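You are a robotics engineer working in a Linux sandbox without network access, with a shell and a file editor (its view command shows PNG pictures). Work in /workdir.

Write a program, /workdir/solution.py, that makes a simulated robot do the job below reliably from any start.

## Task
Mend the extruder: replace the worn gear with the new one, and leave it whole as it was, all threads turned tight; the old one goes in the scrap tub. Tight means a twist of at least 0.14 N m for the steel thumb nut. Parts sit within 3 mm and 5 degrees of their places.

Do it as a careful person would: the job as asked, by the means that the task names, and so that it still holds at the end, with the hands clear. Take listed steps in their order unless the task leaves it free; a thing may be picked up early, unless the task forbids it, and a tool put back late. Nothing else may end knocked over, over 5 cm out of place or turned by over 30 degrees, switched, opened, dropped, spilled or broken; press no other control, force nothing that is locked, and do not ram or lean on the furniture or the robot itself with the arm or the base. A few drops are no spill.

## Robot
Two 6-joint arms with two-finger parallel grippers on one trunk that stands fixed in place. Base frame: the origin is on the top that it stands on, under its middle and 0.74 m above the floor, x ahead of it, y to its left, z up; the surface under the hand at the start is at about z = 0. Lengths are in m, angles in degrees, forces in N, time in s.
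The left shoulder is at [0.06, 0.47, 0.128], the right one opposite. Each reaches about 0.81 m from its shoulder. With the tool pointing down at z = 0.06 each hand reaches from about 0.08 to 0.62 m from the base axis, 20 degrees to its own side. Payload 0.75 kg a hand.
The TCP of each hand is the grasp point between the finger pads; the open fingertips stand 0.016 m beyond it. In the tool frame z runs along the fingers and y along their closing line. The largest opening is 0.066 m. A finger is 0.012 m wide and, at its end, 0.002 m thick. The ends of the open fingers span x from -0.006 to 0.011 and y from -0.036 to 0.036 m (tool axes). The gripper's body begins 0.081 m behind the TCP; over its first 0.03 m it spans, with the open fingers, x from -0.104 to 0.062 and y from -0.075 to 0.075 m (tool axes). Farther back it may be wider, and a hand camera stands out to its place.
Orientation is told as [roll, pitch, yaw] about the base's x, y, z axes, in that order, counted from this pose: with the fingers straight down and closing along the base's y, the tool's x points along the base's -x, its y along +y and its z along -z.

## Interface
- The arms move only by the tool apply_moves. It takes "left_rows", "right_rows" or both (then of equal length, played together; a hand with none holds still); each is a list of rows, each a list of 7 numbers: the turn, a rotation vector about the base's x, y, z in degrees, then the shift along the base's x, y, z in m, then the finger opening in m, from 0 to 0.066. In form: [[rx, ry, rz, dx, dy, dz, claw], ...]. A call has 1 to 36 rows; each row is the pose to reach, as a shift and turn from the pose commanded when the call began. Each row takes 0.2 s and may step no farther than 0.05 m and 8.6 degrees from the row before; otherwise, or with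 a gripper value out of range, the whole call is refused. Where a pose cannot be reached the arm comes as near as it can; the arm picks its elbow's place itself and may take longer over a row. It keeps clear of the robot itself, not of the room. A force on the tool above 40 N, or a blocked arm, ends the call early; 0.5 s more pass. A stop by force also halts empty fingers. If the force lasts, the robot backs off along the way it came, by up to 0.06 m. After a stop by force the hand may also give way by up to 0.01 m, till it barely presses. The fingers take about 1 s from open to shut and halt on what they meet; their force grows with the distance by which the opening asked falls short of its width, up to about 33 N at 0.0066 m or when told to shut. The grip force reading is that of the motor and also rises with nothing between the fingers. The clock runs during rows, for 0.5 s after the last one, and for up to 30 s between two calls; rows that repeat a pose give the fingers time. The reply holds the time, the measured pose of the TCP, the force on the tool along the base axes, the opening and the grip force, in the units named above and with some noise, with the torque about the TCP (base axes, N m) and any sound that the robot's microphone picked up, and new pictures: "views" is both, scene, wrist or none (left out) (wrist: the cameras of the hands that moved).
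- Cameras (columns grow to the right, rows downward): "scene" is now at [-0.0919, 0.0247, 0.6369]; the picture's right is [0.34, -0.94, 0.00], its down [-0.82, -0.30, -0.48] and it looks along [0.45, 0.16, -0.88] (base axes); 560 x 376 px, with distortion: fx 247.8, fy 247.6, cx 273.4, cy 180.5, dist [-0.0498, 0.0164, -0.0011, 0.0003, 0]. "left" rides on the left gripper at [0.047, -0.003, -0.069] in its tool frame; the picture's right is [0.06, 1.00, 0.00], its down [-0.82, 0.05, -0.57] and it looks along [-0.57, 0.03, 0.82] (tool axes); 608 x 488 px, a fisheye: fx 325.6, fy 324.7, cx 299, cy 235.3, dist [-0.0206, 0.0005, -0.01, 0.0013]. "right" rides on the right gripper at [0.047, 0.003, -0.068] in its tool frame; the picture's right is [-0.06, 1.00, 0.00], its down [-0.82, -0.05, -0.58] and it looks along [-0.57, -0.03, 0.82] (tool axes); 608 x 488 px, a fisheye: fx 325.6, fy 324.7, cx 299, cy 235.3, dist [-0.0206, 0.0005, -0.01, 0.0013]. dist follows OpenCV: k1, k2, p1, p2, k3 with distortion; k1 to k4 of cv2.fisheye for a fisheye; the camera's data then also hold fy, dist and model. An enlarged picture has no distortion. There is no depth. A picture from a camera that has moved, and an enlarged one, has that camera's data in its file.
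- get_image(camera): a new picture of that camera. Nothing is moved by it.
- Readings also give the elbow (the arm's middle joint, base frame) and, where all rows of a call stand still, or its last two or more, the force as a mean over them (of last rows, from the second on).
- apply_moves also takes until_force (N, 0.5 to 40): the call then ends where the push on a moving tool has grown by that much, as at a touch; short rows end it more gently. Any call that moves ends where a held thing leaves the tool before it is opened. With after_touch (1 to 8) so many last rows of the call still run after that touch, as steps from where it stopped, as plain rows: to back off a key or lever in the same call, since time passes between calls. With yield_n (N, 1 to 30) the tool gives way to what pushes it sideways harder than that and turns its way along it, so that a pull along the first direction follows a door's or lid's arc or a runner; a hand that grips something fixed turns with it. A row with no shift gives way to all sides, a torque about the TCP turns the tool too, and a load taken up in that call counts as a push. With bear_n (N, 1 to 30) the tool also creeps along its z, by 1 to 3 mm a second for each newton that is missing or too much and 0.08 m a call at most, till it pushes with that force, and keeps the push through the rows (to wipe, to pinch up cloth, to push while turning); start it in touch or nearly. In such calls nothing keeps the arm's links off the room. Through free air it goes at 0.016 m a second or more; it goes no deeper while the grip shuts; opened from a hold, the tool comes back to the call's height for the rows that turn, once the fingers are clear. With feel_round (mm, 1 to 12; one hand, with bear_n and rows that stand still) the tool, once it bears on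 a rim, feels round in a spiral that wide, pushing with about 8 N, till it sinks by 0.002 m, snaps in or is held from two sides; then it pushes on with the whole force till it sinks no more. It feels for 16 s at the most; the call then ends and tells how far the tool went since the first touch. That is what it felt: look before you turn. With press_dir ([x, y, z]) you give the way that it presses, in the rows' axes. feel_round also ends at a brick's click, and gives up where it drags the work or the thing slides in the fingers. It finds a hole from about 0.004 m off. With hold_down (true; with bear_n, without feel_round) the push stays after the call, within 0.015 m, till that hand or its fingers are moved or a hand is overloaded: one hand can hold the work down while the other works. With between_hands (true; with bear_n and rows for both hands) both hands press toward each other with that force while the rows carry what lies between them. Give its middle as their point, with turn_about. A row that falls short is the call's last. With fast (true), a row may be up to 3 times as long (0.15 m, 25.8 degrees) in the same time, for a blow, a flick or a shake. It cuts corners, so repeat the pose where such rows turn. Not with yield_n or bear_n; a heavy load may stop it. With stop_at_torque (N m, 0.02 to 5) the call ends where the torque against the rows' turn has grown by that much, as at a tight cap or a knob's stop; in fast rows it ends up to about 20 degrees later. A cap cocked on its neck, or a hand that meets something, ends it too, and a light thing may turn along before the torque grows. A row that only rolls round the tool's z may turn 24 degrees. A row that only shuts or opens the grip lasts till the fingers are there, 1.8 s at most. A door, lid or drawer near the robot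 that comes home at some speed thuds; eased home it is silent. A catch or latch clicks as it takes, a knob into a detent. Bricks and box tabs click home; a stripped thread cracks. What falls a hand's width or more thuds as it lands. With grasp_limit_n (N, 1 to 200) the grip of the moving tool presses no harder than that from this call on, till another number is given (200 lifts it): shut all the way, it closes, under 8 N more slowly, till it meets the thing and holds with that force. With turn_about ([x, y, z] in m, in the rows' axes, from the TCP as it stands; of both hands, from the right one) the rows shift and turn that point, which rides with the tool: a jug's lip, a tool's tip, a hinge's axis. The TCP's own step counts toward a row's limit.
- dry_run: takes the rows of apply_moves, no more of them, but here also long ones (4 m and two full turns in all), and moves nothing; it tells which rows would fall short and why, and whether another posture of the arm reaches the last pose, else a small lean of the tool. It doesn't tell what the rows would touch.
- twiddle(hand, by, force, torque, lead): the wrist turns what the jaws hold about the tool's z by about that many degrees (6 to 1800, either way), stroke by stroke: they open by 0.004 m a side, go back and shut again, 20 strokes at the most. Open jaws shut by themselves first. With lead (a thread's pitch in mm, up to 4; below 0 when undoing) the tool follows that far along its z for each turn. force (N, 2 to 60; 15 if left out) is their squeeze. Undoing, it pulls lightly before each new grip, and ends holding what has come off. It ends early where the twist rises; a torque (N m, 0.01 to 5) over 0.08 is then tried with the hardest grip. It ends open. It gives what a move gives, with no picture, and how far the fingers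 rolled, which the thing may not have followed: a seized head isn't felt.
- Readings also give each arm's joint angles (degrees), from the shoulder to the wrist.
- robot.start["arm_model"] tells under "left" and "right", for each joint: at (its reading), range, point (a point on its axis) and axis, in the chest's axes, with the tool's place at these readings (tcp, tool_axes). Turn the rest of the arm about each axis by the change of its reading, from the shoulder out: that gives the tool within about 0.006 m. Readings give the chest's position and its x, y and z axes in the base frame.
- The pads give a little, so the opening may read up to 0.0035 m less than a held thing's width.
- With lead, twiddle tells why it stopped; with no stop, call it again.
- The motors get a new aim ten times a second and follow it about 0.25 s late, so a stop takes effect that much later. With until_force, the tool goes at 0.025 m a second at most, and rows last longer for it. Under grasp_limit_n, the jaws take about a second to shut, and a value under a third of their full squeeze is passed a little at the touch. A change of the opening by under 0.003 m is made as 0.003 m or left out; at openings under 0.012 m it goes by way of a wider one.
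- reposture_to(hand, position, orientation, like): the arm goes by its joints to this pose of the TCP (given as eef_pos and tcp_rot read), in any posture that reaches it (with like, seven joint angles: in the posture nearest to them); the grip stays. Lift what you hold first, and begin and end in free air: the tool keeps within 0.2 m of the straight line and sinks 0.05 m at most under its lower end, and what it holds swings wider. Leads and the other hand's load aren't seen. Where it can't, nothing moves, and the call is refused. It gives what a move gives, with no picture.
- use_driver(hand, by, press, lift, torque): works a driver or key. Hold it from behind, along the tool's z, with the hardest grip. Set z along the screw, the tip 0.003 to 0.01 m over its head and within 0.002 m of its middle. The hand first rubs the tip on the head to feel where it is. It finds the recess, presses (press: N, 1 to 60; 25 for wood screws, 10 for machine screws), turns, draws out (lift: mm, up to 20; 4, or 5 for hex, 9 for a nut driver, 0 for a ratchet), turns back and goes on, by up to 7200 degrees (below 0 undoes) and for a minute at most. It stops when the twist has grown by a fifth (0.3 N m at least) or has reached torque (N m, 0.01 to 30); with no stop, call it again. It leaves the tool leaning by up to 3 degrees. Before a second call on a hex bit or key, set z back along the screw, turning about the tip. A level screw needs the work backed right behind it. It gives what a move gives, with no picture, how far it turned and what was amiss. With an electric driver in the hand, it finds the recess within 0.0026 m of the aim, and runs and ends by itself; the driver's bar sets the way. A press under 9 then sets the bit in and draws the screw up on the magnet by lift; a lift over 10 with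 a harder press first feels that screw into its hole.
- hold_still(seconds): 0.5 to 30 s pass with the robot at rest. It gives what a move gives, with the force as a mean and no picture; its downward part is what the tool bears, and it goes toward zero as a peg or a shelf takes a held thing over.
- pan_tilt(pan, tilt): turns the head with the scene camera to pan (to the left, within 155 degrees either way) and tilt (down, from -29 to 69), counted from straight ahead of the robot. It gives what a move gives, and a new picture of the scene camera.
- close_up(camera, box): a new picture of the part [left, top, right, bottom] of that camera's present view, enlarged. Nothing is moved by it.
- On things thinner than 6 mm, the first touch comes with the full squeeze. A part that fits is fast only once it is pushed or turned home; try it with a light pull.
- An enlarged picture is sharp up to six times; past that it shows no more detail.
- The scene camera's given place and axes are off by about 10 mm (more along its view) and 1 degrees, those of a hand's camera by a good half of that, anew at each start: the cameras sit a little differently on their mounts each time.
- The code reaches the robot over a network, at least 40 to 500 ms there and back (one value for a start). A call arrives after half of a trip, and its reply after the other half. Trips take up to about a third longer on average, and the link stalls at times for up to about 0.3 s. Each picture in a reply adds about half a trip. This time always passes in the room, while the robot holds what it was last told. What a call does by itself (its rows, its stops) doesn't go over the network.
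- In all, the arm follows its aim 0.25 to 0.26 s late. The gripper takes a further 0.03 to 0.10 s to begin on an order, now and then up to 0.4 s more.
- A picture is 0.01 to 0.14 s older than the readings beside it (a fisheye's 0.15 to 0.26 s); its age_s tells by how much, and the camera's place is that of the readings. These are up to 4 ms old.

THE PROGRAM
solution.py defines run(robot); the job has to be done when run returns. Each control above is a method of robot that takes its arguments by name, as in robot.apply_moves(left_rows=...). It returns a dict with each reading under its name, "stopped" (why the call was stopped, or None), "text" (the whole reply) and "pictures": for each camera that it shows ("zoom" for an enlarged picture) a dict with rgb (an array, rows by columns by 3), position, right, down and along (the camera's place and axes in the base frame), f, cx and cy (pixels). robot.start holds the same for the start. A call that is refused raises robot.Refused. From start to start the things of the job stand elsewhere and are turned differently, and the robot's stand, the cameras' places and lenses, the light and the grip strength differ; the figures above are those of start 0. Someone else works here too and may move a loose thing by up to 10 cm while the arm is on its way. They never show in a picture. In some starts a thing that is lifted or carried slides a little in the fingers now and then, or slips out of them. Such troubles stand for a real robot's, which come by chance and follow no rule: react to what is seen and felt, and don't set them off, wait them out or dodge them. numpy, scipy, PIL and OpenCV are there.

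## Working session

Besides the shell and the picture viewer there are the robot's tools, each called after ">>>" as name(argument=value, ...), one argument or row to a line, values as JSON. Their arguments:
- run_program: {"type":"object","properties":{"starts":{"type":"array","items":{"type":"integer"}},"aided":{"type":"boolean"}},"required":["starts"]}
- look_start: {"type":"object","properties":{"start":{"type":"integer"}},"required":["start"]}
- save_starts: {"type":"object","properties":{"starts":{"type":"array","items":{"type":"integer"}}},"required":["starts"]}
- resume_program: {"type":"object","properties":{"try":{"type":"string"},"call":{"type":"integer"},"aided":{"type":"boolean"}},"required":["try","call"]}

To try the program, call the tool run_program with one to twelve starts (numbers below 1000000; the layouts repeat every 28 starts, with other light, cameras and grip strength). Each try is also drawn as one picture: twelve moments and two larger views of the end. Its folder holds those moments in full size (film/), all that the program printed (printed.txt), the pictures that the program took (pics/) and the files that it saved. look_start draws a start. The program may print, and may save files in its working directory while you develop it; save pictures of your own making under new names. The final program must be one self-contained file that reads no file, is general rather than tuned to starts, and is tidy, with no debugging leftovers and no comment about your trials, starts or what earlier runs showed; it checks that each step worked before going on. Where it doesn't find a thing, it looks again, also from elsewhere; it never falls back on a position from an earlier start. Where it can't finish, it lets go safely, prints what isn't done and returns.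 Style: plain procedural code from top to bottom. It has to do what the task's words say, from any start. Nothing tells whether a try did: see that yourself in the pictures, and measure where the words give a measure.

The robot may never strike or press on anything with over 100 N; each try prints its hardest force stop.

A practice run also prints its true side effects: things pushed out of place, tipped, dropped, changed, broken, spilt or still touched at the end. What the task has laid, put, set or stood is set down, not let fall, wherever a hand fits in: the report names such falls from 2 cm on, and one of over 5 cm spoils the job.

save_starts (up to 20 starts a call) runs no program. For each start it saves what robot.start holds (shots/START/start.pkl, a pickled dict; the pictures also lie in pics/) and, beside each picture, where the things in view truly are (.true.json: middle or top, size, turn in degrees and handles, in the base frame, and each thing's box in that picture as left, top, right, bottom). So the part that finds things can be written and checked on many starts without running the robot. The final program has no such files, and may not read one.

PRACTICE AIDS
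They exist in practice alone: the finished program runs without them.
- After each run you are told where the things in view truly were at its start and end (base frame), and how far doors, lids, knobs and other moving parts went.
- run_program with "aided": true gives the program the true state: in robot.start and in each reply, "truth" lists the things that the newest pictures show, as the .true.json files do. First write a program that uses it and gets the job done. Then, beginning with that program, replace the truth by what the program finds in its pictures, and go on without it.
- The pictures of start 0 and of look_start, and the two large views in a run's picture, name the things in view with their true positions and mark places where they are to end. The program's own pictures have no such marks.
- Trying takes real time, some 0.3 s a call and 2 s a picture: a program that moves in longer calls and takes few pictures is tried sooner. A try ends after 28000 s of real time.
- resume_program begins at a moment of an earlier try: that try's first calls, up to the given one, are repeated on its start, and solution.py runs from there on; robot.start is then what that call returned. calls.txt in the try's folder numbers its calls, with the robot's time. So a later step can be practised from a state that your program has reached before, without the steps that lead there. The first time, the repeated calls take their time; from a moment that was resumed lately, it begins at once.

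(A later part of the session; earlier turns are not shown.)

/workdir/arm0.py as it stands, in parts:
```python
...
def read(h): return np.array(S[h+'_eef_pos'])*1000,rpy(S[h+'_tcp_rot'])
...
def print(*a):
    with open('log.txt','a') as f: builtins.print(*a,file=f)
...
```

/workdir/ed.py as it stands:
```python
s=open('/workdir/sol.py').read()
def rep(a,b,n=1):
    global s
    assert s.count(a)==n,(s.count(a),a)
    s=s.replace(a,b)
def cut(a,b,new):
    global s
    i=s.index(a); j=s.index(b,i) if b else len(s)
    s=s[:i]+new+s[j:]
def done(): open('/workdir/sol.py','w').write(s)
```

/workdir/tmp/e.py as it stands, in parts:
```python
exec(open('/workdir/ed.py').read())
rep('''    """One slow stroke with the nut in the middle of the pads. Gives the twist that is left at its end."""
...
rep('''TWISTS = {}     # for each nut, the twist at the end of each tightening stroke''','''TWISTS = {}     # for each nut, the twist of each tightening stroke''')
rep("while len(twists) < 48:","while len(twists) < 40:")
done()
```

```bash
cd /workdir && sed -n 960,1430p sol.py
```

```text
            for drawback, yaw, back in holds_for(hand, part, goal is None and part not in MOUNTED):
                point = carry(at(*grip_point(part, PLACE[part], lean), yaw), (-back, 0, 0))
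                drawback += .3 * abs(lean) + 2 * (hand == 'left')
                options.append((drawback, hand, stance(point, yaw, lean)))
    hand, grip = choose(robot, options, part)
    if ARM[hand]['sighted'] and ARM[hand]['mount known']:
        return hand, grip
    get_acquainted(robot, hand)
    return plan_grip(robot, part, goal)


def footprint(part, T, margin=0.):
    """The cells of the bench's map that the part covers."""
    return (abs(carry(inv(T), ROOM['bench'][0])[..., :2]) - margin < SHAPE[part]['half'][:2]).all(2)


def pick_up(robot, hand, part, grip):
    arm, planned, shape = ARM[hand], PLACE[part], SHAPE[part]
    travel(robot, hand, raised(grip, 45))
    fingers(robot, hand, shape['width'] + 12)
    offset = inv(at(*planned[:3, 3], yaw_of(planned) * (part == 'bridge'))) @ grip
    for tries in (1, 4):
        T = look_at(robot, hand, part)
        turn = wrap(yaw_of(T) - yaw_of(planned)) if part == 'bridge' else 0
        if apart(T, planned) > 20 or abs(turn) > 10:
            raise RuntimeError('the %s has been moved' % part)
        grip = at(*T[:3, 3], yaw_of(T) * (part == 'bridge')) @ offset
        approach(robot, hand, raised(grip, 12), 1.2, tries=tries)
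    if lower(robot, hand, grip[2, 3] + .5, stride=5) and tool(hand)[2, 3] > grip[2, 3] + 3:
        raise RuntimeError('the fingers met something on the way to the %s' % part)
    fingers(robot, hand, 0)
    log('gripped', part, opening(hand), gap(grip, tool(hand)).round(1), NOW[hand + '_gripper_force'])  #D
    if not -3.5 < opening(hand) - shape['width'] < 1.5:
        raise RuntimeError('the fingers missed the %s' % part)
    arm['holds'] = part
    arm['grip'] = arm['first grip'] = inv(tool(hand)) @ PLACE.pop(part)
    if part in MOUNTED:
        MOUNTED.remove(part)
        rise(robot, hand, tool(hand)[2, 3] + SEAT[part][2] - T[2, 3] + 5, 5)
    else:
        if 'bench' in ROOM:
            ROOM['bench'][1][footprint(part, T, 10)] = True
        rise(robot, hand, tool(hand)[2, 3] + 20, 8)
        outward = (T[:3, 3] - SHOULDER[hand]) * (1, 1, 0)
        overhang = SHOULDER_RADIUS + max(shape['half']) - norm(outward)
        if overhang > 0:
            follow(robot, hand, [at(*outward * overhang / norm(outward)) @ arm['aim']], 10)


def upright(hand, target, yaw, which='grip'):
    """The tool pose, at about this yaw, at which the held part stands upright at the target."""
    grip = ARM[hand][which]
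    if ARM[hand]['holds'] == 'bridge':
        return target @ inv(grip)
    start = stance((0, 0, 0), yaw)
    axis = (start @ grip)[:3, 2]
    across = np.cross(axis, (0, 0, 1))
    T = pose(across / (norm(across) + 1e-9) * np.degrees(np.arccos(min(axis[2], 1.)))) @ start
    return at(*(target[:3, 3] - (T @ grip)[:3, 3])) @ T


def may_lean(robot, hand, T, ignored=None):
    """Whether the hand has room to lean over to T, to make up for a part that has turned in the fingers."""
    if norm(gap(tool(hand), T)[:3]) < 6:
        return True
    return (within_reach(hand, T) and clearance(T, obstacles(ignored)) > 0
            and passable(robot, hand, tour(hand, T, 4)))


def height_over(robot, hand, z):
    """How far the held part is above this height. Where it seems high, it may only have slid."""
    if (tool(hand) @ ARM[hand]['grip'])[2, 3] > z + 2.5:
        look_in_hand(robot, hand)
    return (tool(hand) @ ARM[hand]['grip'])[2, 3] - z


def let_go(robot, hand):
    """Open the fingers and draw them up off the part."""
    arm = ARM[hand]
    part = arm['holds']
    send(robot, hand, [raised(arm['aim'], 4)])
    T = tool(hand) @ arm['grip']
    PLACE[part], arm['holds'] = at(*T[:3, 3], yaw_of(T)), None
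    fingers(robot, hand, SHAPE[part]['width'] + 12)
    rise(robot, hand, tool(hand)[2, 3] + 25, 8)


def free_spots(part, near, reserved=()):
    """Poses on the bench with room for the part and the fingers, with their drawbacks, best first."""
    points, wood = ROOM['bench']
    free = wood.copy()
    for other, T in [item for item in PLACE.items() if item[0] not in MOUNTED] + list(reserved):
        free &= ~footprint(other, T)
    free &= (points[..., 0] > -70) & (points[..., 0] < 200)
    room = 2 * cv2.distanceTransform(free.astype('u1'), cv2.DIST_L2, 5)
    if part == 'bridge':
        room = cv2.erode(room, np.ones((1, 51)))
    else:
        room = room - SHAPE[part]['half'][0] + 9
    drawback = .1 * norm(points[..., :2] - near, axis=2) - np.minimum(room, 29)
    for post in ((0, 0), (0, -470)):
        drawback += .25 * np.maximum(195 - norm(points[..., :2] - post, axis=2), 0)
    cells = np.argwhere((room > 22)[::5, ::5]) * 5
    return sorted(((drawback[i, j], at(*points[i, j])) for i, j in cells), key=lambda spot: spot[0])


def put_down(robot, hand, targets, ignored=None):
    """Set the held part down at the best of the targets (drawback, pose). If it has turned in the
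    fingers and the hand cannot hold it level, it levels itself as it comes to rest."""
    arm = ARM[hand]
    part = arm['holds']
    yaws = (0,) if part == 'bridge' else range(0, 360, 30)
    holds = [upright(hand, np.eye(4), yaw, 'first grip') for yaw in yaws]
    options = [(drawback, hand, target @ T) for drawback, target in targets for T in holds]
    _, T = choose(robot, [option for option in options if within_reach(hand, option[2], 10)][:400], ignored)
    target = T @ arm['first grip']
    travel(robot, hand, raised(T, 60))
    look_in_hand(robot, hand)
    level = upright(hand, target, yaw_of(T))
    if may_lean(robot, hand, level, ignored):
        T = level
    else: log('  no lean', brief(level))  #D
    follow(robot, hand, [command_for(hand, raised(T, 35))])
    lower(robot, hand, target[2, 3] + 1, arm['grip'], 6, 12)
    height = height_over(robot, hand, target[2, 3])
    log('put', part, round(height, 1), truth(part))  #D
    if height > (15 if ignored else 9):
        ROOM.pop('bench')
        raise RuntimeError('something is in the way of the %s' % part)
    let_go(robot, hand)
    look_at(robot, hand, part)


def lay_aside(robot, hand):
    """Set what the hand holds on the bench, where it is easy to take on from.
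    The nuts leave the best places to the parts that come after them."""
    part = ARM[hand]['holds']
    if 'bench' not in ROOM:
        survey(robot)
    reserved = []
    for other in ('bridge', 'bearing') if SHAPE[part] is NUT else ():
        reserved += [(other, T) for _, T in free_spots(other, HANDY, reserved)[:1]]
    near = (ROOM['extruder'] + ROOM['tub'])[:2, 3] / 2 if part == 'worn gear' and 'tub' in ROOM else HANDY
    put_down(robot, hand, free_spots(part, near, reserved))


def move_aside(robot, part):
    hand, grip = plan_grip(robot, part)
    pick_up(robot, hand, part, grip)
    lay_aside(robot, hand)


def plan_transfer(robot, part, goal):
    """A grip that takes the part to the goal. Where there is none, the part is moved elsewhere first."""
    try:
        return plan_grip(robot, part, goal)
    except LookupError:
        move_aside(robot, part)
        return plan_grip(robot, part, goal)


def in_tub(part):
    return (abs(carry(inv(ROOM['tub']), PLACE[part][:3, 3])[:2]) < (22, 37)).all()


def scrap(robot, part):
    survey(robot)
    if 'tub' not in ROOM:
        raise RuntimeError('the scrap tub was not found')
    if not in_tub(part):
        floor = raised(ROOM['tub'], -26)
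        hand, grip = plan_transfer(robot, part, floor)
        pick_up(robot, hand, part, grip)
        put_down(robot, hand, [(abs(y) / 3, floor @ at(0, y, 0)) for y in (0, -15, 15)], 'tub')
        survey(robot)
    if not in_tub(part):
        raise RuntimeError('the %s is not in the tub' % part)


def recheck(robot, part):
    """See that the scrapped part still lies in the tub, and put it back there if not."""
    search(robot, part)
    scrap(robot, part)


def sight_pin(robot, hand, part, lean):
    """A held part hides its pin. So the empty hand first takes its bearings from where it will be."""
    T = stance(grip_point(part, seat_of(part, SEAT[part][2] + 12)), facing(hand), lean)
    travel(robot, hand, raised(T, 20))
    fingers(robot, hand, 40)
    approach(robot, hand, T, 1, tries=1)
    take_bearings(hand_picture(robot, hand), hand)


def mount(robot, part):
    """Thread the part onto its pin and let it down to its seat."""
    _, rest, tip = SEAT[part]
    hand, grip = plan_transfer(robot, part, seat_of(part))
    sight_pin(robot, hand, part, np.copysign(tilt_of(grip), -grip[2, 0]))
    pick_up(robot, hand, part, grip)
    arm, yaw = ARM[hand], facing(hand)
    travel(robot, hand, upright(hand, seat_of(part, tip + 30), yaw))
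    for attempt in range(8):
        approach(robot, hand, upright(hand, seat_of(part, tip + 15), yaw), 1, tries=1)
        seen = look_in_hand(robot, hand)
        aside = carry(at(0, 0, 0, 137.5 * attempt), (.7 * (attempt > 1), 0, 0))
        target = upright(hand, at(*aside) @ seat_of(part, tip + 3), yaw)
        if not seen or not may_lean(robot, hand, target):
            raise RuntimeError('the %s does not lie well in the fingers' % part)
        approach(robot, hand, target, .5, arm['grip'], 8)
        threaded = not lower(robot, hand, tip - 4, arm['grip'], 1.5, push=14)
        log('thread', part, attempt, threaded, truth(part))  #D
        if threaded:
            break
    else:
        raise RuntimeError('the %s does not go onto its pin' % part)
    for turn in (4, -8, 6, 0):
        lower(robot, hand, rest + 1, arm['grip'], 4, 2, 10)
        height = height_over(robot, hand, rest)
        log('seat', part, round(height, 1), truth(part))  #D
        if height < 2.5 or not turn:
            break
        follow(robot, hand, [nudge(arm['aim'], np.array([0, 0, turn * (part != 'bridge'), 0, 0, 5]))])
    if height > 2.5:
        raise RuntimeError('the %s does not go down' % part)
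    let_go(robot, hand)
    MOUNTED.add(part)
    miss = gap(seat_of(part), look_at(robot, hand, part))
    if norm(miss[3:5]) > 2.5 or abs(miss[5]) > 2:
        raise RuntimeError('the %s does not sit right' % part)


# ---------------------------------------------------------------------------- turning the nuts

def nut_height(robot, nut):
    """Look at the nut on its stud. Gives the height of its underside."""
    view_pin(robot, nut)
    return look_at(robot, 'right', nut)[2, 3]


def straddle(robot, nut, offset):
    """Put the open fingers round the nut, its axis so far from the tool's."""
    T = stance(grip_point(nut, seat_of(nut, PLACE[nut][2, 3])), 90) @ at(PAD[0] - offset, 0, 0)
    approach(robot, 'right', raised(T, 12), 1., tries=4)
    if lower(robot, 'right', T[2, 3] + 1, stride=5):
        raise RuntimeError('the fingers met something on the way to the %s' % nut)


def twist(robot, nut, degrees):
    """One slow stroke with the nut in the middle of the pads. Gives the greatest twist that was read."""
    straddle(robot, nut, PAD[0])
    fingers(robot, 'right', 0)
    axis = ARM['right']['aim'] @ at(PAD[0], 0, 0)
    stroke = [axis @ at(0, 0, -2 * s, -degrees * s) @ at(-PAD[0], 0, 0) for s in np.linspace(0, 1, 15)]
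    torque = 0.
    for stretch in (stroke[:9], stroke[9:11], stroke[11:13], stroke[13:]):
        send(robot, 'right', stretch)
        torque = max(torque, abs(NOW['right_moment'][2]))
    log('twist', nut, degrees, torque, gap(measured('right'), ARM['right']['aim'])[2].round(1), opening('right'), truth(nut))  #D
    leave_nut(robot)
    return torque


def leave_nut(robot):
    fingers(robot, 'right', 28)
    rise(robot, 'right', tool('right')[2, 3] + 15)
    reset_aim(robot, 'right')


def stroke_range(robot, nut):
    """The widest range of the wrist's roll over the nut, either side of 0, that is clear of the
    leaflet and of the robot itself."""
    centre = stance(grip_point(nut, seat_of(nut, NUT_DOWN)), 90) @ at(PAD[0], 0, 0)
    boxes = [ROOM['leaflet']] if 'leaflet' in ROOM else []
    ends = []
    for way in (-1, 1):
        angle = 30
        for wider in range(45, 151, 15):
            T = centre @ at(0, 0, 0, -way * wider)
            if clearance(T, boxes) < 10 or not passable(robot, 'right', tour('right', T, 8)):
                break
            angle = wider
        ends.append(way * angle)
    log('range', ends)  #D
    return ends


def rolled(hub, start, end):
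    return [hub @ at(0, 0, 0, -angle) for angle in np.linspace(start, end, int(abs(end - start) / 22) + 2)]


def spin(robot, nut, turns, torque):
    """Turn the nut stroke by stroke, counterclockwise for turns above 0, or until the torque is met."""
    arm = ARM['right']
    way = int(np.sign(turns))
    start, end = stroke_range(robot, nut)[::way]
    height, left = PLACE[nut][2, 3], 360 * abs(turns)
    straddle(robot, nut, 0)
    hub = at(-.4, 1.5, 4) @ arm['aim']
    while left > 20:
        send(robot, 'right', [arm['aim']] + rolled(hub, wrap(yaw_of(arm['aim']) - yaw_of(hub)), start), 28)
        miss = carry(seat_of(nut, height), (0, 0, NUT['grip'] + PAD[2])) - tool('right')[:3, 3]
        if norm(miss[:2]) > 5 or tool('right')[2, 3] < NUT_DOWN + 16.5:
            raise RuntimeError('the fingers have drifted off the %s' % nut)
        hub = at(*np.clip(.5 * miss, -2, 2)) @ hub
        stroke = min(abs(end - start), left)
        ended = send(robot, 'right', rolled(hub, start, start + way * stroke), 0, torque)
        log('  stroke', -miss.round(1), (tool('right')[:3, 3] - seat_of(nut)[:3, 3])[:2].round(1), opening('right'), ended, truth(nut))  #D
        height = np.clip(height + PITCH * way * stroke / 360, NUT_DOWN, NUT_LOOSE)
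        left = 0 if ended or opening('right') < 13 else left - stroke
    PLACE[nut] = seat_of(nut, height)
    leave_nut(robot)


def unscrew(robot, nut):
    """Turn the nut until it has left the thread and only rests on the stud."""
    height = nut_height(robot, nut)
    for _ in range(4):
        if height < NUT_DOWN + 2:
            twist(robot, nut, min(stroke_range(robot, nut)[1], 70))
            height = NUT_DOWN
        spin(robot, nut, max((NUT_LOOSE - height) / PITCH, .4) + .4, .3)
        height = nut_height(robot, nut)
        if height > NUT_LOOSE - 1:
            return
    raise RuntimeError('the %s does not come loose' % nut)


def screw_on(robot, nut):
    """Put the nut on its stud and run it down to the bridge."""
    if nut not in MOUNTED:
        mount(robot, nut)
    for _ in range(4):
        height = nut_height(robot, nut)
        if height < NUT_DOWN + 1.7:
            return
        spin(robot, nut, -(height - NUT_DOWN) / PITCH - 1.5, .12)
    raise RuntimeError('the %s does not run down' % nut)


def tighten(robot, nut):
    """Twist the nut until the fingers slip on it, again and again. The reading is rough, so the
    nut counts as tight only when many strokes have reached the full twist."""
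    twists = TWISTS.setdefault(nut, [])
    nut_height(robot, nut)
    widest = max(stroke_range(robot, nut)[0], -90)
    while len(twists) < 40:
        twists.append(twist(robot, nut, widest * (6 + len(twists) % 4) / 9))
        firm = [torque for torque in twists if torque >= TIGHT]
        if len(firm) >= 8:
            print('The %s is tight: %d of %d strokes reached %.2f to %.2f N m.'
                  % (nut, len(firm), len(twists), min(firm), max(firm)))
            return
    raise RuntimeError('the %s does not get tight' % nut)


# ---------------------------------------------------------------------------- the job

def look_over(robot, _):
    """Find the extruder, with its parts in their places, and the new gear."""
    for hand in ARM:
        park(robot, hand)
    MOUNTED.update(set(SHAPE) - {'new gear'})
    find_extruder(robot)
    for part in MOUNTED:
        PLACE[part] = seat_of(part, NUT_DOWN if SHAPE[part] is NUT else None)
    search(robot, 'new gear')


def take_off(robot, part):
    if part in MOUNTED:
        if SHAPE[part] is NUT:
            unscrew(robot, part)
        move_aside(robot, part)


def recover(robot):
    """After a mishap: note what has left the fingers, lift the hands, and set down what they still hold."""
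    for hand, arm in ARM.items():
        if arm['parked']:
            continue
        fingers(robot, hand, arm['width'])
        part = arm['holds']
        if part and opening(hand) < SHAPE[part]['width'] - 4:
            arm['holds'] = None
            if apart(tool(hand), seat_of(part)) < 20:
                MOUNTED.add(part)
        if not arm['holds']:
            fingers(robot, hand, max(opening(hand), 30))
        here = arm['aim']
        height = max(TRAVEL - here[2, 3], 20)
        sideways = [at(*shift) @ here for shift in ring(30, 0)[::6]]
        for start in [here, pose(turn_of(arm['arrival']), here[:3, 3])] + sideways:
            way = [raised(start, z) for z in (min(height, 40), height)]
            if passable(robot, hand, way):
                follow(robot, hand, way, 8)
                break
        reset_aim(robot, hand)
    for hand, arm in ARM.items():
        if arm['holds']:
            lay_aside(robot, hand)


def withdraw(robot, _):
    recover(robot)
    for hand in ARM:
        park(robot, hand)


def release(robot, _):
    """The last resort for a part that found no free place: let it down until it rests, and let go."""
    for hand, arm in ARM.items():
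        if arm['holds']:
            aside = stance((ROOM['extruder'][0, 3], .6 * SHOULDER[hand][1], TRAVEL - 12), facing(hand))
            if passable(robot, hand, route(hand, aside)):
                travel(robot, hand, aside)
            lower(robot, hand, 0, arm['grip'], 6, 12)
            let_go(robot, hand)
    for hand in ARM:
        park(robot, hand)


def persist(robot, action, thing):
    """Do one step of the job, and begin it anew after a mishap. Tells whether it was done."""
    stage(robot, action, thing)  #D
    for attempt in range(8):
        try:
            if attempt:
                recover(robot)
            if thing in SHAPE and thing not in PLACE:
                search(robot, thing)
            action(robot, thing)
            return True
        except (RuntimeError, LookupError, robot.Refused) as trouble:
            log('TROUBLE', action.__name__, thing, repr(trouble), truth(thing))  #D
            reason = str(trouble)
            if 'choice' in ROOM:
                ROOM['mishaps'].append(ROOM.pop('choice'))
    print('Gave up: %s.' % reason)
    return False


STEPS = [(look_over, 'bench'),
         (take_off, 'right nut'), (take_off, 'left nut'), (take_off, 'bridge'), (take_off, 'bearing'),
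         (scrap, 'worn gear'), (mount, 'new gear'), (mount, 'bearing'), (mount, 'bridge'),
         (screw_on, 'right nut'), (screw_on, 'left nut'), (tighten, 'right nut'), (tighten, 'left nut'),
         (recheck, 'worn gear')]


def run(robot):
    for store in (NOW, ARM, ROOM, PLACE, MOUNTED, TWISTS):
        store.clear()
    NOW.update(robot.start)
    ROOM['mishaps'] = []
    for hand in SHOULDER:
        ARM[hand] = {'aim': measured(hand), 'arrival': measured(hand), 'width': min(opening(hand), 66.),
                     'mount': inv(measured(hand)) @ camera_pose(robot.start['pictures'][hand]),
                     'error': np.zeros(6),
                     'mount known': False, 'sighted': False, 'parked': False, 'holds': None}
    undone = []
    for action, thing in STEPS:
        blocked = any(failed is not tighten for failed, _ in undone)
        if blocked or not persist(robot, action, thing):
            undone.append((action, thing))
    if not persist(robot, withdraw, 'hands'):
        persist(robot, release, 'hands')
    for action, thing in undone:
        print('Not done: %s the %s.' % (action.__name__.replace('_', ' '), thing))
    if not undone:
        print('The gear is replaced.')
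```

```bash
cd /workdir && cat sm.py && cat dev.py && cat mk.py && python3 sm.py 056 | cut -c1-220 | head -60; ls runs/056_start221 | head -20; cat runs/056_start221/printed.txt | tail -20
```

```text
"""summary of runs: python3 sm.py 028"""
import sys,glob,re
def nuts(l): return [tuple(map(float,m)) for m in re.findall(r'\((-?\d+) (-?\d+) (-?\d+) y(-?[\d.]+) t\d+\)',l)]
for d in sorted(glob.glob('runs/%s_*'%sys.argv[1])):
    L=open(d+'/log.txt').read().split('\n')
    g=[l.split()[-1] for l in L if ' gripped ' in l]
    past=[]
    for n,pick in (('right',min),('left',max)):
        try:
            k=[i for i,l in enumerate(L) if 'STAGE screw_on '+n in l][0]
            e=[l for l in L[k:] if 'look %s nut'%n in l and any(t[2]==106 for t in nuts(l))][0]
            t0=[t for t in nuts(e) if t[2]==106][0]
            tw=[l for l in L[k:] if ' twist %s nut'%n in l]
            y=[[t for t in nuts(l) if abs(t[1]-t0[1])<3][0][3] for l in (tw[0],tw[-1])]
            past.append('%d>%d n%d'%((t0[3]-y[0]+180)%360-180,(t0[3]-y[1]+180)%360-180,len(tw)))
        except IndexError: pass
    print('==',d[5:], L[-2][:30],'grip',g[:1],'past',past)
    print('  thread',*[l.split(' T(')[0].split()[-2] for l in L if ' thread ' in l and 'True' in l],'seat',*[l.split(' T(')[0].split()[-1] for l in L if ' seat ' in l],'put',*[l.split(' T(')[0].split()[-1] for l in L if ' put ' in l],'maxF',max([float(l.split(',')[-1][:-1]) for l in L if '  lower' in l]+[0]))
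    n=0
    for l in L:
        if 'TROUBLE' in l or 'CRASH' in l or ('TEXT' in l and 'torque grew' not in l):
            n+=1
            if n<=int((sys.argv+[6])[2]): print('  ',l.replace('; the commanded pose is now the measured one','')[:170])
    if n>int((sys.argv+[6])[2]): print('  ',n,'notes')


# ============================ dev hooks
import pickle, time, traceback, builtins, copy
np.set_printoptions(suppress=True, linewidth=200)
DEV = {'calls': 0, 'truth': {}, 'n': 0, 't0': time.time(), 'stage': 0, 'save': True}
def log(*a):
    if DEV.get('stdout'): return builtins.print(*a)
    with open('log.txt', 'a') as f: builtins.print('%d %.0f' % (DEV['calls'], NOW.get('clock', 0)), *a, file=f)
def brief(T):
    return None if T is None else '(%.1f %.1f %.1f y%.1f t%.1f)' % (*T[:3, 3], yaw_of(T), tilt_of(T))
def truth(part):
    key = 'nut' if 'nut' in part else part
    ts = [t for n, l in DEV['truth'].items() if key in n for t in l]
    return 'T' + ' '.join('(%d %d %d y%s t%s)' % (*[round(1000 * v) for v in t.get('centre', t.get('top'))], t.get('yaw'), t.get('tilt')) for t in ts) if ts else ''
def drawn(pic, model, T, scale=1):
    im = cv2.resize(pic['rgb'].astype('u1'), None, fx=scale, fy=scale, interpolation=cv2.INTER_CUBIC)
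    for kind, points, normals, where in outlines(pic, model, T, 4):
        e, tr = find_edges(pic, kind, where, normals, 3)
        for a, b, t in zip(where, e, tr):
            u = ((a + .5) * scale - .5).round().astype(int)
            cv2.circle(im, tuple(map(int, u)), scale // 2, (0, 255, 0) if t > .3 and norm(a - b) < 1.3 else (255, 0, 255) if t > .3 else (255, 0, 0), -1)
    return im
def keep(name, pic, model=None, T=None):
    if not DEV['save']: return
    base = 'k%04d_%s' % (DEV['calls'], name)
    if model is None:
        pickle.dump(({**pic, 'rgb': cv2.imencode('.png', pic['rgb'].astype('u1'))[1], 'hidden': cv2.imencode('.png', pic['hidden'])[1]}, state()), open(base + '.pkl', 'wb'))
    else:
        cv2.imwrite(base + '.jpg', drawn(pic, model, T)[..., ::-1], [cv2.IMWRITE_JPEG_QUALITY, 92])
def load(f):
    pic, st = pickle.load(open(f, 'rb'))
    pic['rgb'] = cv2.imdecode(pic['rgb'], -1).astype('f4'); pic['hidden'] = cv2.imdecode(pic['hidden'], -1)
    restore(st)
    return pic
def keep_map(image, wood):
    if DEV['save']: cv2.imwrite('k%04d_map.jpg' % DEV['calls'], np.vstack([image, image * np.where(wood, .3, 1)[..., None]])[::-1, ::-1, ::-1].astype('u1'))
def state(full=False):
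    return {'NOW': {k: v for k, v in NOW.items() if k not in ('pictures', 'arm_model')}, 'ARM': ARM, 'PLACE': PLACE, 'MOUNTED': MOUNTED,
            'ROOM': {k: v for k, v in ROOM.items() if full or k != 'bench'}, 'calls': DEV['calls']}
def restore(st):
    for n in ('NOW', 'ARM', 'PLACE', 'MOUNTED', 'ROOM'):
        globals()[n].clear(); globals()[n].update(st[n])
    DEV['calls'] = st['calls']
def stage(robot, action, part):
    log('==== STAGE', action.__name__, part, 'real %.0f' % (time.time() - DEV['t0']))
    pickle.dump({**state(True), 'step': STEPS.index((action, part)) if (action, part) in STEPS else None}, open('s%04d.pkl' % DEV['calls'], 'wb'))
class Counted:
    def __init__(self, robot): self.r = robot; self.start = robot.start; self.Refused = robot.Refused; self.note(robot.start)
    def note(self, r):
        new = {}
        for t in r.get('truth', []): new.setdefault(t['name'], []).append(t)
        if new: DEV['truth'] = new
    def __getattr__(self, n):
        def call(**k):
            DEV['calls'] += 1
            r = getattr(self.r, n)(**k); self.note(r)
            extra = [l for l in r['text'].split('\n') if any(w in l for w in ('sound', 'thud', 'click', 'crack', 'heard', 'reach,', 'stopped'))]
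            if extra and n != 'dry_run': log('  TEXT', extra)
            return r
        return call
real_run = run
def run(robot):
    robot = Counted(robot)
    try: main(robot)
    except Exception: log('CRASH', traceback.format_exc()); raise
    log('END real %.0f' % (time.time() - DEV['t0']))
def main(robot): real_run(robot)
def resume(robot, f, last=None):
    st = pickle.load(open('/workdir/runs/' + f, 'rb')); restore(st); NOW.update(robot.start)
    for action, part in STEPS[st['step']:last]: persist(robot, action, part)
def midway(robot, f, *steps):
    load('/workdir/runs/' + f); NOW.update(robot.start)
    for action, part in steps: persist(robot, action, part)
import sys,py_compile
s=open('sol.py').read()
if sys.argv[1:]==['final']: s=''.join(l for l in s.splitlines(True) if not l.rstrip().endswith('#D'))
else: s+=open('dev.py').read()+(''.join(a+'\n' for a in sys.argv[1:]))
open('solution.py','w').write(s);py_compile.compile('solution.py',doraise=True)
== 056_start188 937 1407 END real 1312 grip ['20.9'] past ['26>34 n10', '20>28 n9']
  thread 0 0 0 0 0 seat 0.5 -0.2 0.8 -0.6 -0.8 put 0.3 1.3 0.3 1.2 0.5 maxF 23.4
== 056_start206 890 1317 END real 1266 grip ['21.2'] past ['21>28 n9', '20>28 n8']
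  thread 0 0 0 0 0 seat 8.8 0.4 -1.1 0.3 -0.5 -1.4 put -1.9 -0.6 0.4 0.0 0.1 maxF 20.7
== 056_start218 1071 1535 END real 1453 grip ['25.0'] past ['21>32 n8', '23>34 n8']
  thread 0 0 0 0 0 seat 0.5 0.9 0.0 -0.6 -0.1 put -0.1 -1.2 -0.2 0.4 0.3 -4.0 maxF 18.5
   353 509 TROUBLE scrap worn gear RuntimeError('the worn gear has been moved') T(102 -154 14 y-30.0 t0)
   378 557 TROUBLE scrap worn gear RuntimeError('the fingers met something on the way to the worn gear') T(102 -154 14 y-30.0 t0)
== 056_start219 889 1273 END real 1236 grip ['33.0'] past ['29>39 n8', '26>38 n8']
  thread 0 0 0 0 0 seat 0.5 0.7 1.8 0.8 0.2 put 1.3 -0.5 -0.0 0.9 1.5 maxF 20.6
   388 549 TROUBLE mount bearing RuntimeError('the bearing has been moved') T(-66 -172 4 y-69.0 t0)
== 056_start220 885 1402 END real 1300 grip ['33.3'] past ['28>40 n8', '32>42 n8']
  thread 0 0 0 0 0 seat 1.3 0.6 0.3 -0.7 -0.3 put 0.0 0.4 0.8 1.0 1.7 maxF 19.3
== 056_start221 891 1356 END real 1246 grip ['20.5'] past ['22>28 n8', '15>23 n8']
  thread 0 0 0 0 0 seat 8.8 -0.1 -0.7 0.3 -1.0 -1.7 put 0.6 -0.4 0.4 -0.4 -0.0 maxF 15.5
   633 983   TEXT ['stopped in row 11 (right hand): the held thing left the tool']
== 056_start222 690 863 END real 861 grip ['31.2'] past []
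  thread seat put 0.1 -0.2 maxF 15.7
   250 392   TEXT ['stopped in row 8 (right hand): the held thing left the tool']
   250 394 TROUBLE take_off bridge RuntimeError('stopped in row 8 (right hand): the held thing left the tool') T(138 -54 11 y-86.0 t180)
   317 466 TROUBLE take_off bridge RuntimeError('the bridge was not found') T(138 -54 11 y-86.0 t180)
   378 531 TROUBLE take_off bridge RuntimeError('the bridge was not found') T(138 -54 11 y-86.0 t180)
   439 596 TROUBLE take_off bridge RuntimeError('the bridge was not found') T(138 -54 11 y-86.0 t180)
   500 660 TROUBLE take_off bridge RuntimeError('the bridge was not found') T(138 -54 11 y-86.0 t180)
   9 notes
== 056_start223 931 1438 END real 1311 grip ['21.9'] past ['27>31 n8', '28>33 n13']
  thread 0 0 0 0 0 seat 0.8 -0.6 0.4 -0.7 -0.6 put -0.2 0.1 0.3 1.5 -0.8 maxF 15.6
== 056_start224 900 1566 END real 1382 grip ['23.9'] past ['22>34 n8', '23>33 n8']
  thread 0 0 0 0 0 seat 7.8 -0.7 -0.3 0.7 -0.8 -0.4 put -0.0 0.6 -0.0 0.4 3.3 maxF 22.3
== 056_start225 892 1574 END real 1462 grip ['22.3'] past ['24>31 n8', '25>31 n8']
  thread 0 0 0 0 0 seat 8.5 -0.4 0.3 0.2 -0.7 -0.6 put 0.2 -1.4 -0.5 -0.4 2.9 maxF 17.1
== 056_start226 883 1514 END real 1379 grip ['33.3'] past ['21>33 n8', '25>35 n8']
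  thread 0 0 0 0 0 seat 9.3 0.4 0.5 0.5 -0.8 -0.7 put 0.7 1.6 0.9 1.2 -0.9 maxF 18.2
== 056_start227 902 1517 END real 1337 grip ['28.0'] past ['31>41 n8', '26>37 n8']
  thread 0 0 0 0 0 seat 0.6 0.4 0.6 -0.2 -0.1 put -0.0 1.1 0.7 1.6 -0.6 maxF 17.6
calls.txt
film
film.png
k0006_scene.pkl
k0007_extruder.jpg
k0007_scene.pkl
k0008_scene.pkl
k0009_map.jpg
k0009_scene.pkl
k0010_scene.pkl
k0013_bearings.jpg
k0013_right.pkl
k0016_bearings.jpg
k0016_part.jpg
k0016_right.pkl
k0088_bearings.jpg
k0088_part.jpg
k0088_right.pkl
k0092_bearings.jpg
k0092_part.jpg
The right nut is tight: 8 of 8 strokes reached 0.15 to 0.18 N m.
The left nut is tight: 8 of 8 strokes reached 0.16 to 0.21 N m.
The gear is replaced.
```

```bash
cd /workdir && grep -n -A48 "STAGE scrap" runs/056_start218/log.txt | grep -v "  lower\|  fit\|  approach" | cut -c1-200; awk '$1>=353 && $1<=380' runs/056_start218/log.txt | grep -v "  fit" | cut -c1-200
```

```text
260:292 429 ==== STAGE scrap worn gear real 432
261-297 437 tub (74.5 259.0 30.0 y-0.0 t0.0) T(95 250 4 y-90.0 tNone) (95 250 15 y-90.0 t0)
262-297 437 leaflet (241.1 -64.3 0.0 y-1.7 t0.0) 214 T(258 -73 142 y-91.0 t0)
263-298 437   dry left hand would fall short: row 10, 11, 12 (row 10: the arm would meet the robot's body; short by 0.008 m and 0.0 degrees; no clear posture reaches the last pose from here; it does w
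264-299 437   dry left hand would fall short: row 10, 11, 12 (row 10: the arm would meet the robot's body; short by 0.008 m and 0.0 degrees; no clear posture reaches the last pose from here; it does w
265-300 437   dry left hand would fall short: row 10, 11, 12 (row 10: the arm would meet the robot's body; short by 0.007 m and 0.0 degrees; no clear posture reaches the last pose from here; it does w
266-301 437   dry left hand would fall short: row 10, 11, 12 (row 10: the arm would meet the robot's body; short by 0.009 m and 0.0 degrees; no clear posture reaches the last pose from here; it does w
267-302 437   dry left hand would fall short: row 10, 11 (row 10: the arm would meet the robot's body; short by 0.005 m and 0.0 degrees; another posture of the arm reaches the last pose)
268-303 437   dry left hand would fall short: row 10, 11, 12 (row 10: the arm would meet the robot's body; short by 0.01 m and 0.0 degrees; no clear posture reaches the last pose from here; it does wi
269-304 437   dry left hand would fall short: row 10, 11, 12 (row 10: the arm would meet the robot's body; short by 0.01 m and 0.0 degrees; no clear posture reaches the last pose from here; it does wi
270-305 437   dry left hand would fall short: row 9, 10, 11, 12 (row 9: the arm would meet the robot's body; short by 0.008 m and 0.0 degrees; no clear posture reaches the last pose from here; it does
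271-306 437   dry left hand would fall short: row 9, 10, 11, 12 (row 9: the arm would meet the robot's body; short by 0.009 m and 0.0 degrees; no clear posture reaches the last pose from here; it does
272-307 437   dry left hand would fall short: row 9, 10, 11, 12 (row 9: the arm would meet the robot's body; short by 0.005 m and 0.0 degrees; no clear posture reaches the last pose from here; it does
273-308 437   dry left hand would fall short: row 9, 10, 11, 12 (row 9: the arm would meet the robot's body; short by 0.012 m and 0.0 degrees; no clear posture reaches the last pose from here; it does
274-309 437   dry left hand would fall short: row 10, 11, 12 (row 10: the arm would meet the robot's body; short by 0.004 m and 0.0 degrees; no clear posture reaches the last pose from here; it does w
275-310 437   dry left hand would fall short: row 9, 10, 11, 12 (row 9: the arm would meet the robot's body; short by 0.012 m and 0.0 degrees; no clear posture reaches the last pose from here; it does
276-311 437   dry left hand would fall short: row 9, 10, 11, 12 (row 9: the arm would meet the robot's body; short by 0.014 m and 0.0 degrees; no clear posture reaches the last pose from here; it does
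277-312 437 choose right (74.0 -13.5 83.7 y90.0 t0.0) roll 2 cost -14.8 8
278-315 446 bearings right 295 0.77 change [ 0.21 -0.01 -0.19 -0.21 -0.19 -0.26]
281-315 446 look worn gear (74.1 -16.1 48.1 y-0.6 t0.2) T(95 -28 62 y-90.0 t0)
283-317 449 bearings right 306 0.74 change [ 0.09  0.06  0.18  0.17 -0.06  0.12]
286-317 449 look worn gear (74.1 -16.3 48.6 y-0.5 t0.3) T(95 -28 62 y-90.0 t0)
292-323 459 gripped worn gear 14.8 [-0.9  0.1 -0.2 -0.3  0.7 -0.6] 24.8
293-325 463 choose right (107.2 -128.7 35.1 y150.0 t0.7) roll 68 cost -5.4 8
295-328 472 in hand worn gear [-1.16  0.36 -1.32 -0.24 -0.87  0.56] (110.3 -133.0 60.1 y58.3 t1.9) T(132 -145 74 y-30.0 t1)
305-338 483 put worn gear 0.3 T(131 -143 14 y-29.0 t0)
307-342 486 look worn gear (108.6 -132.9 -0.8 y58.2 t0.7) T(131 -146 14 y-29.0 t0)
308-346 496 choose left (108.3 -131.7 36.4 y-90.0 t17.0) roll -5 cost 4.5 8
353 509 look worn gear (76.5 -143.9 -3.9 y0.1 t0.3) T(102 -154 14 y-30.0 t0)
353 509 TROUBLE scrap worn gear RuntimeError('the worn gear has been moved') T(102 -154 14 y-30.0 t0)
362 523 tub (74.9 258.7 30.0 y-0.8 t0.0) T(95 250 4 y-90.0 tNone) (95 250 15 y-90.0 t0)
362 523 leaflet (241.1 -64.3 0.0 y-1.7 t0.0) 214 T(258 -73 142 y-91.0 t0)
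363 523   dry left hand would fall short: row 15, 16, 17, 18 (row 15: the arm would meet the robot's body; short by 0.034 m and 0.0 degrees; no clear posture reaches the last pose from here; it does w
364 523 choose left (80.5 -136.9 31.3 y60.0 t30.0) roll 142 cost 18.4 8
368 538 look worn gear (72.0 -142.2 -7.2 y0.1 t0.9) T(102 -154 14 y-30.0 t0)
369 541   approach [-0.7   0.11 -0.32 -0.55 -2.21  2.46]
370 541 look worn gear (70.9 -142.0 -6.4 y0.2 t1.6) T(102 -154 14 y-30.0 t0)
371 544   approach [-1.06 -0.12 -0.32  0.71 -3.26  3.51]
372 547   approach [-0.56  0.37  0.03 -1.89  1.24 -0.79]
373 550   approach [-1.08  0.26  0.22 -0.39 -1.36  3.21]
374 553   approach [-0.96  0.26 -0.12  0.01  0.44 -1.99]
375 554   lower [  74.7 -135.9   37.8] [-1.8 -2.8  5.8] [-0.5, 1.8, 3.2]
376 555   lower [  74.9 -136.8   33.7] [-2.  -1.9  4.9] [2.4, -6.8, 7.8]
377 556   lower [  74.6 -137.    33.8] [-1.7 -1.7  1.4] [1.1, -4.0, 11.3]
378 557   lower [  74.5 -137.5   34.1] [-1.6 -1.2 -2.5] [2.3, -1.4, 14.9]
378 557 TROUBLE scrap worn gear RuntimeError('the fingers met something on the way to the worn gear') T(102 -154 14 y-30.0 t0)
```

```bash
cd /workdir && cp sol.py sol_056.py && python3 - <<'E'
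exec(open('/workdir/ed.py').read())
rep("while len(twists) < 40:","while len(twists) < 48:")
rep("if len(firm) >= 8:","if len(firm) >= 12:")
done()
E
python3 mk.py final && cp solution.py final_b.py && wc -l solution.py && awk 'length>112{print FILENAME": "FNR": "length}' solution.py; grep -n "#D\|log(\|keep(\|truth\|open(" solution.py; python3 -m pyflakes solution.py 2>&1 | head
python3 - <<'E'
import ast,re
s=open('/workdir/solution.py').read()
t=ast.parse(s)
names=[n.name for n in t.body if isinstance(n,ast.FunctionDef)]+[x.id for n in t.body if isinstance(n,ast.Assign) for tg in n.targets for x in ast.walk(tg) if isinstance(x,ast.Name)]
print([n for n in names if len(re.findall(r'\b%s\b'%n,s))<2])
for f in t.body:
    if isinstance(f,ast.FunctionDef):
        st={x.id for x in ast.walk(f) if isinstance(x,ast.Name) and isinstance(x.ctx,ast.Store)}|{a.arg for a in f.args.args}
        ld={x.id for x in ast.walk(f) if isinstance(x,ast.Name) and isinstance(x.ctx,ast.Load)}
        if st-ld-{'_'}: print(f.name,st-ld-{'_'})
E
```

```text
1399 solution.py
175:    level = np.log(rgb + 8.)
338:        level = cv2.GaussianBlur(np.log(image + 20), (0, 0), .8)
python3.13: No module named pyflakes
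[]
```

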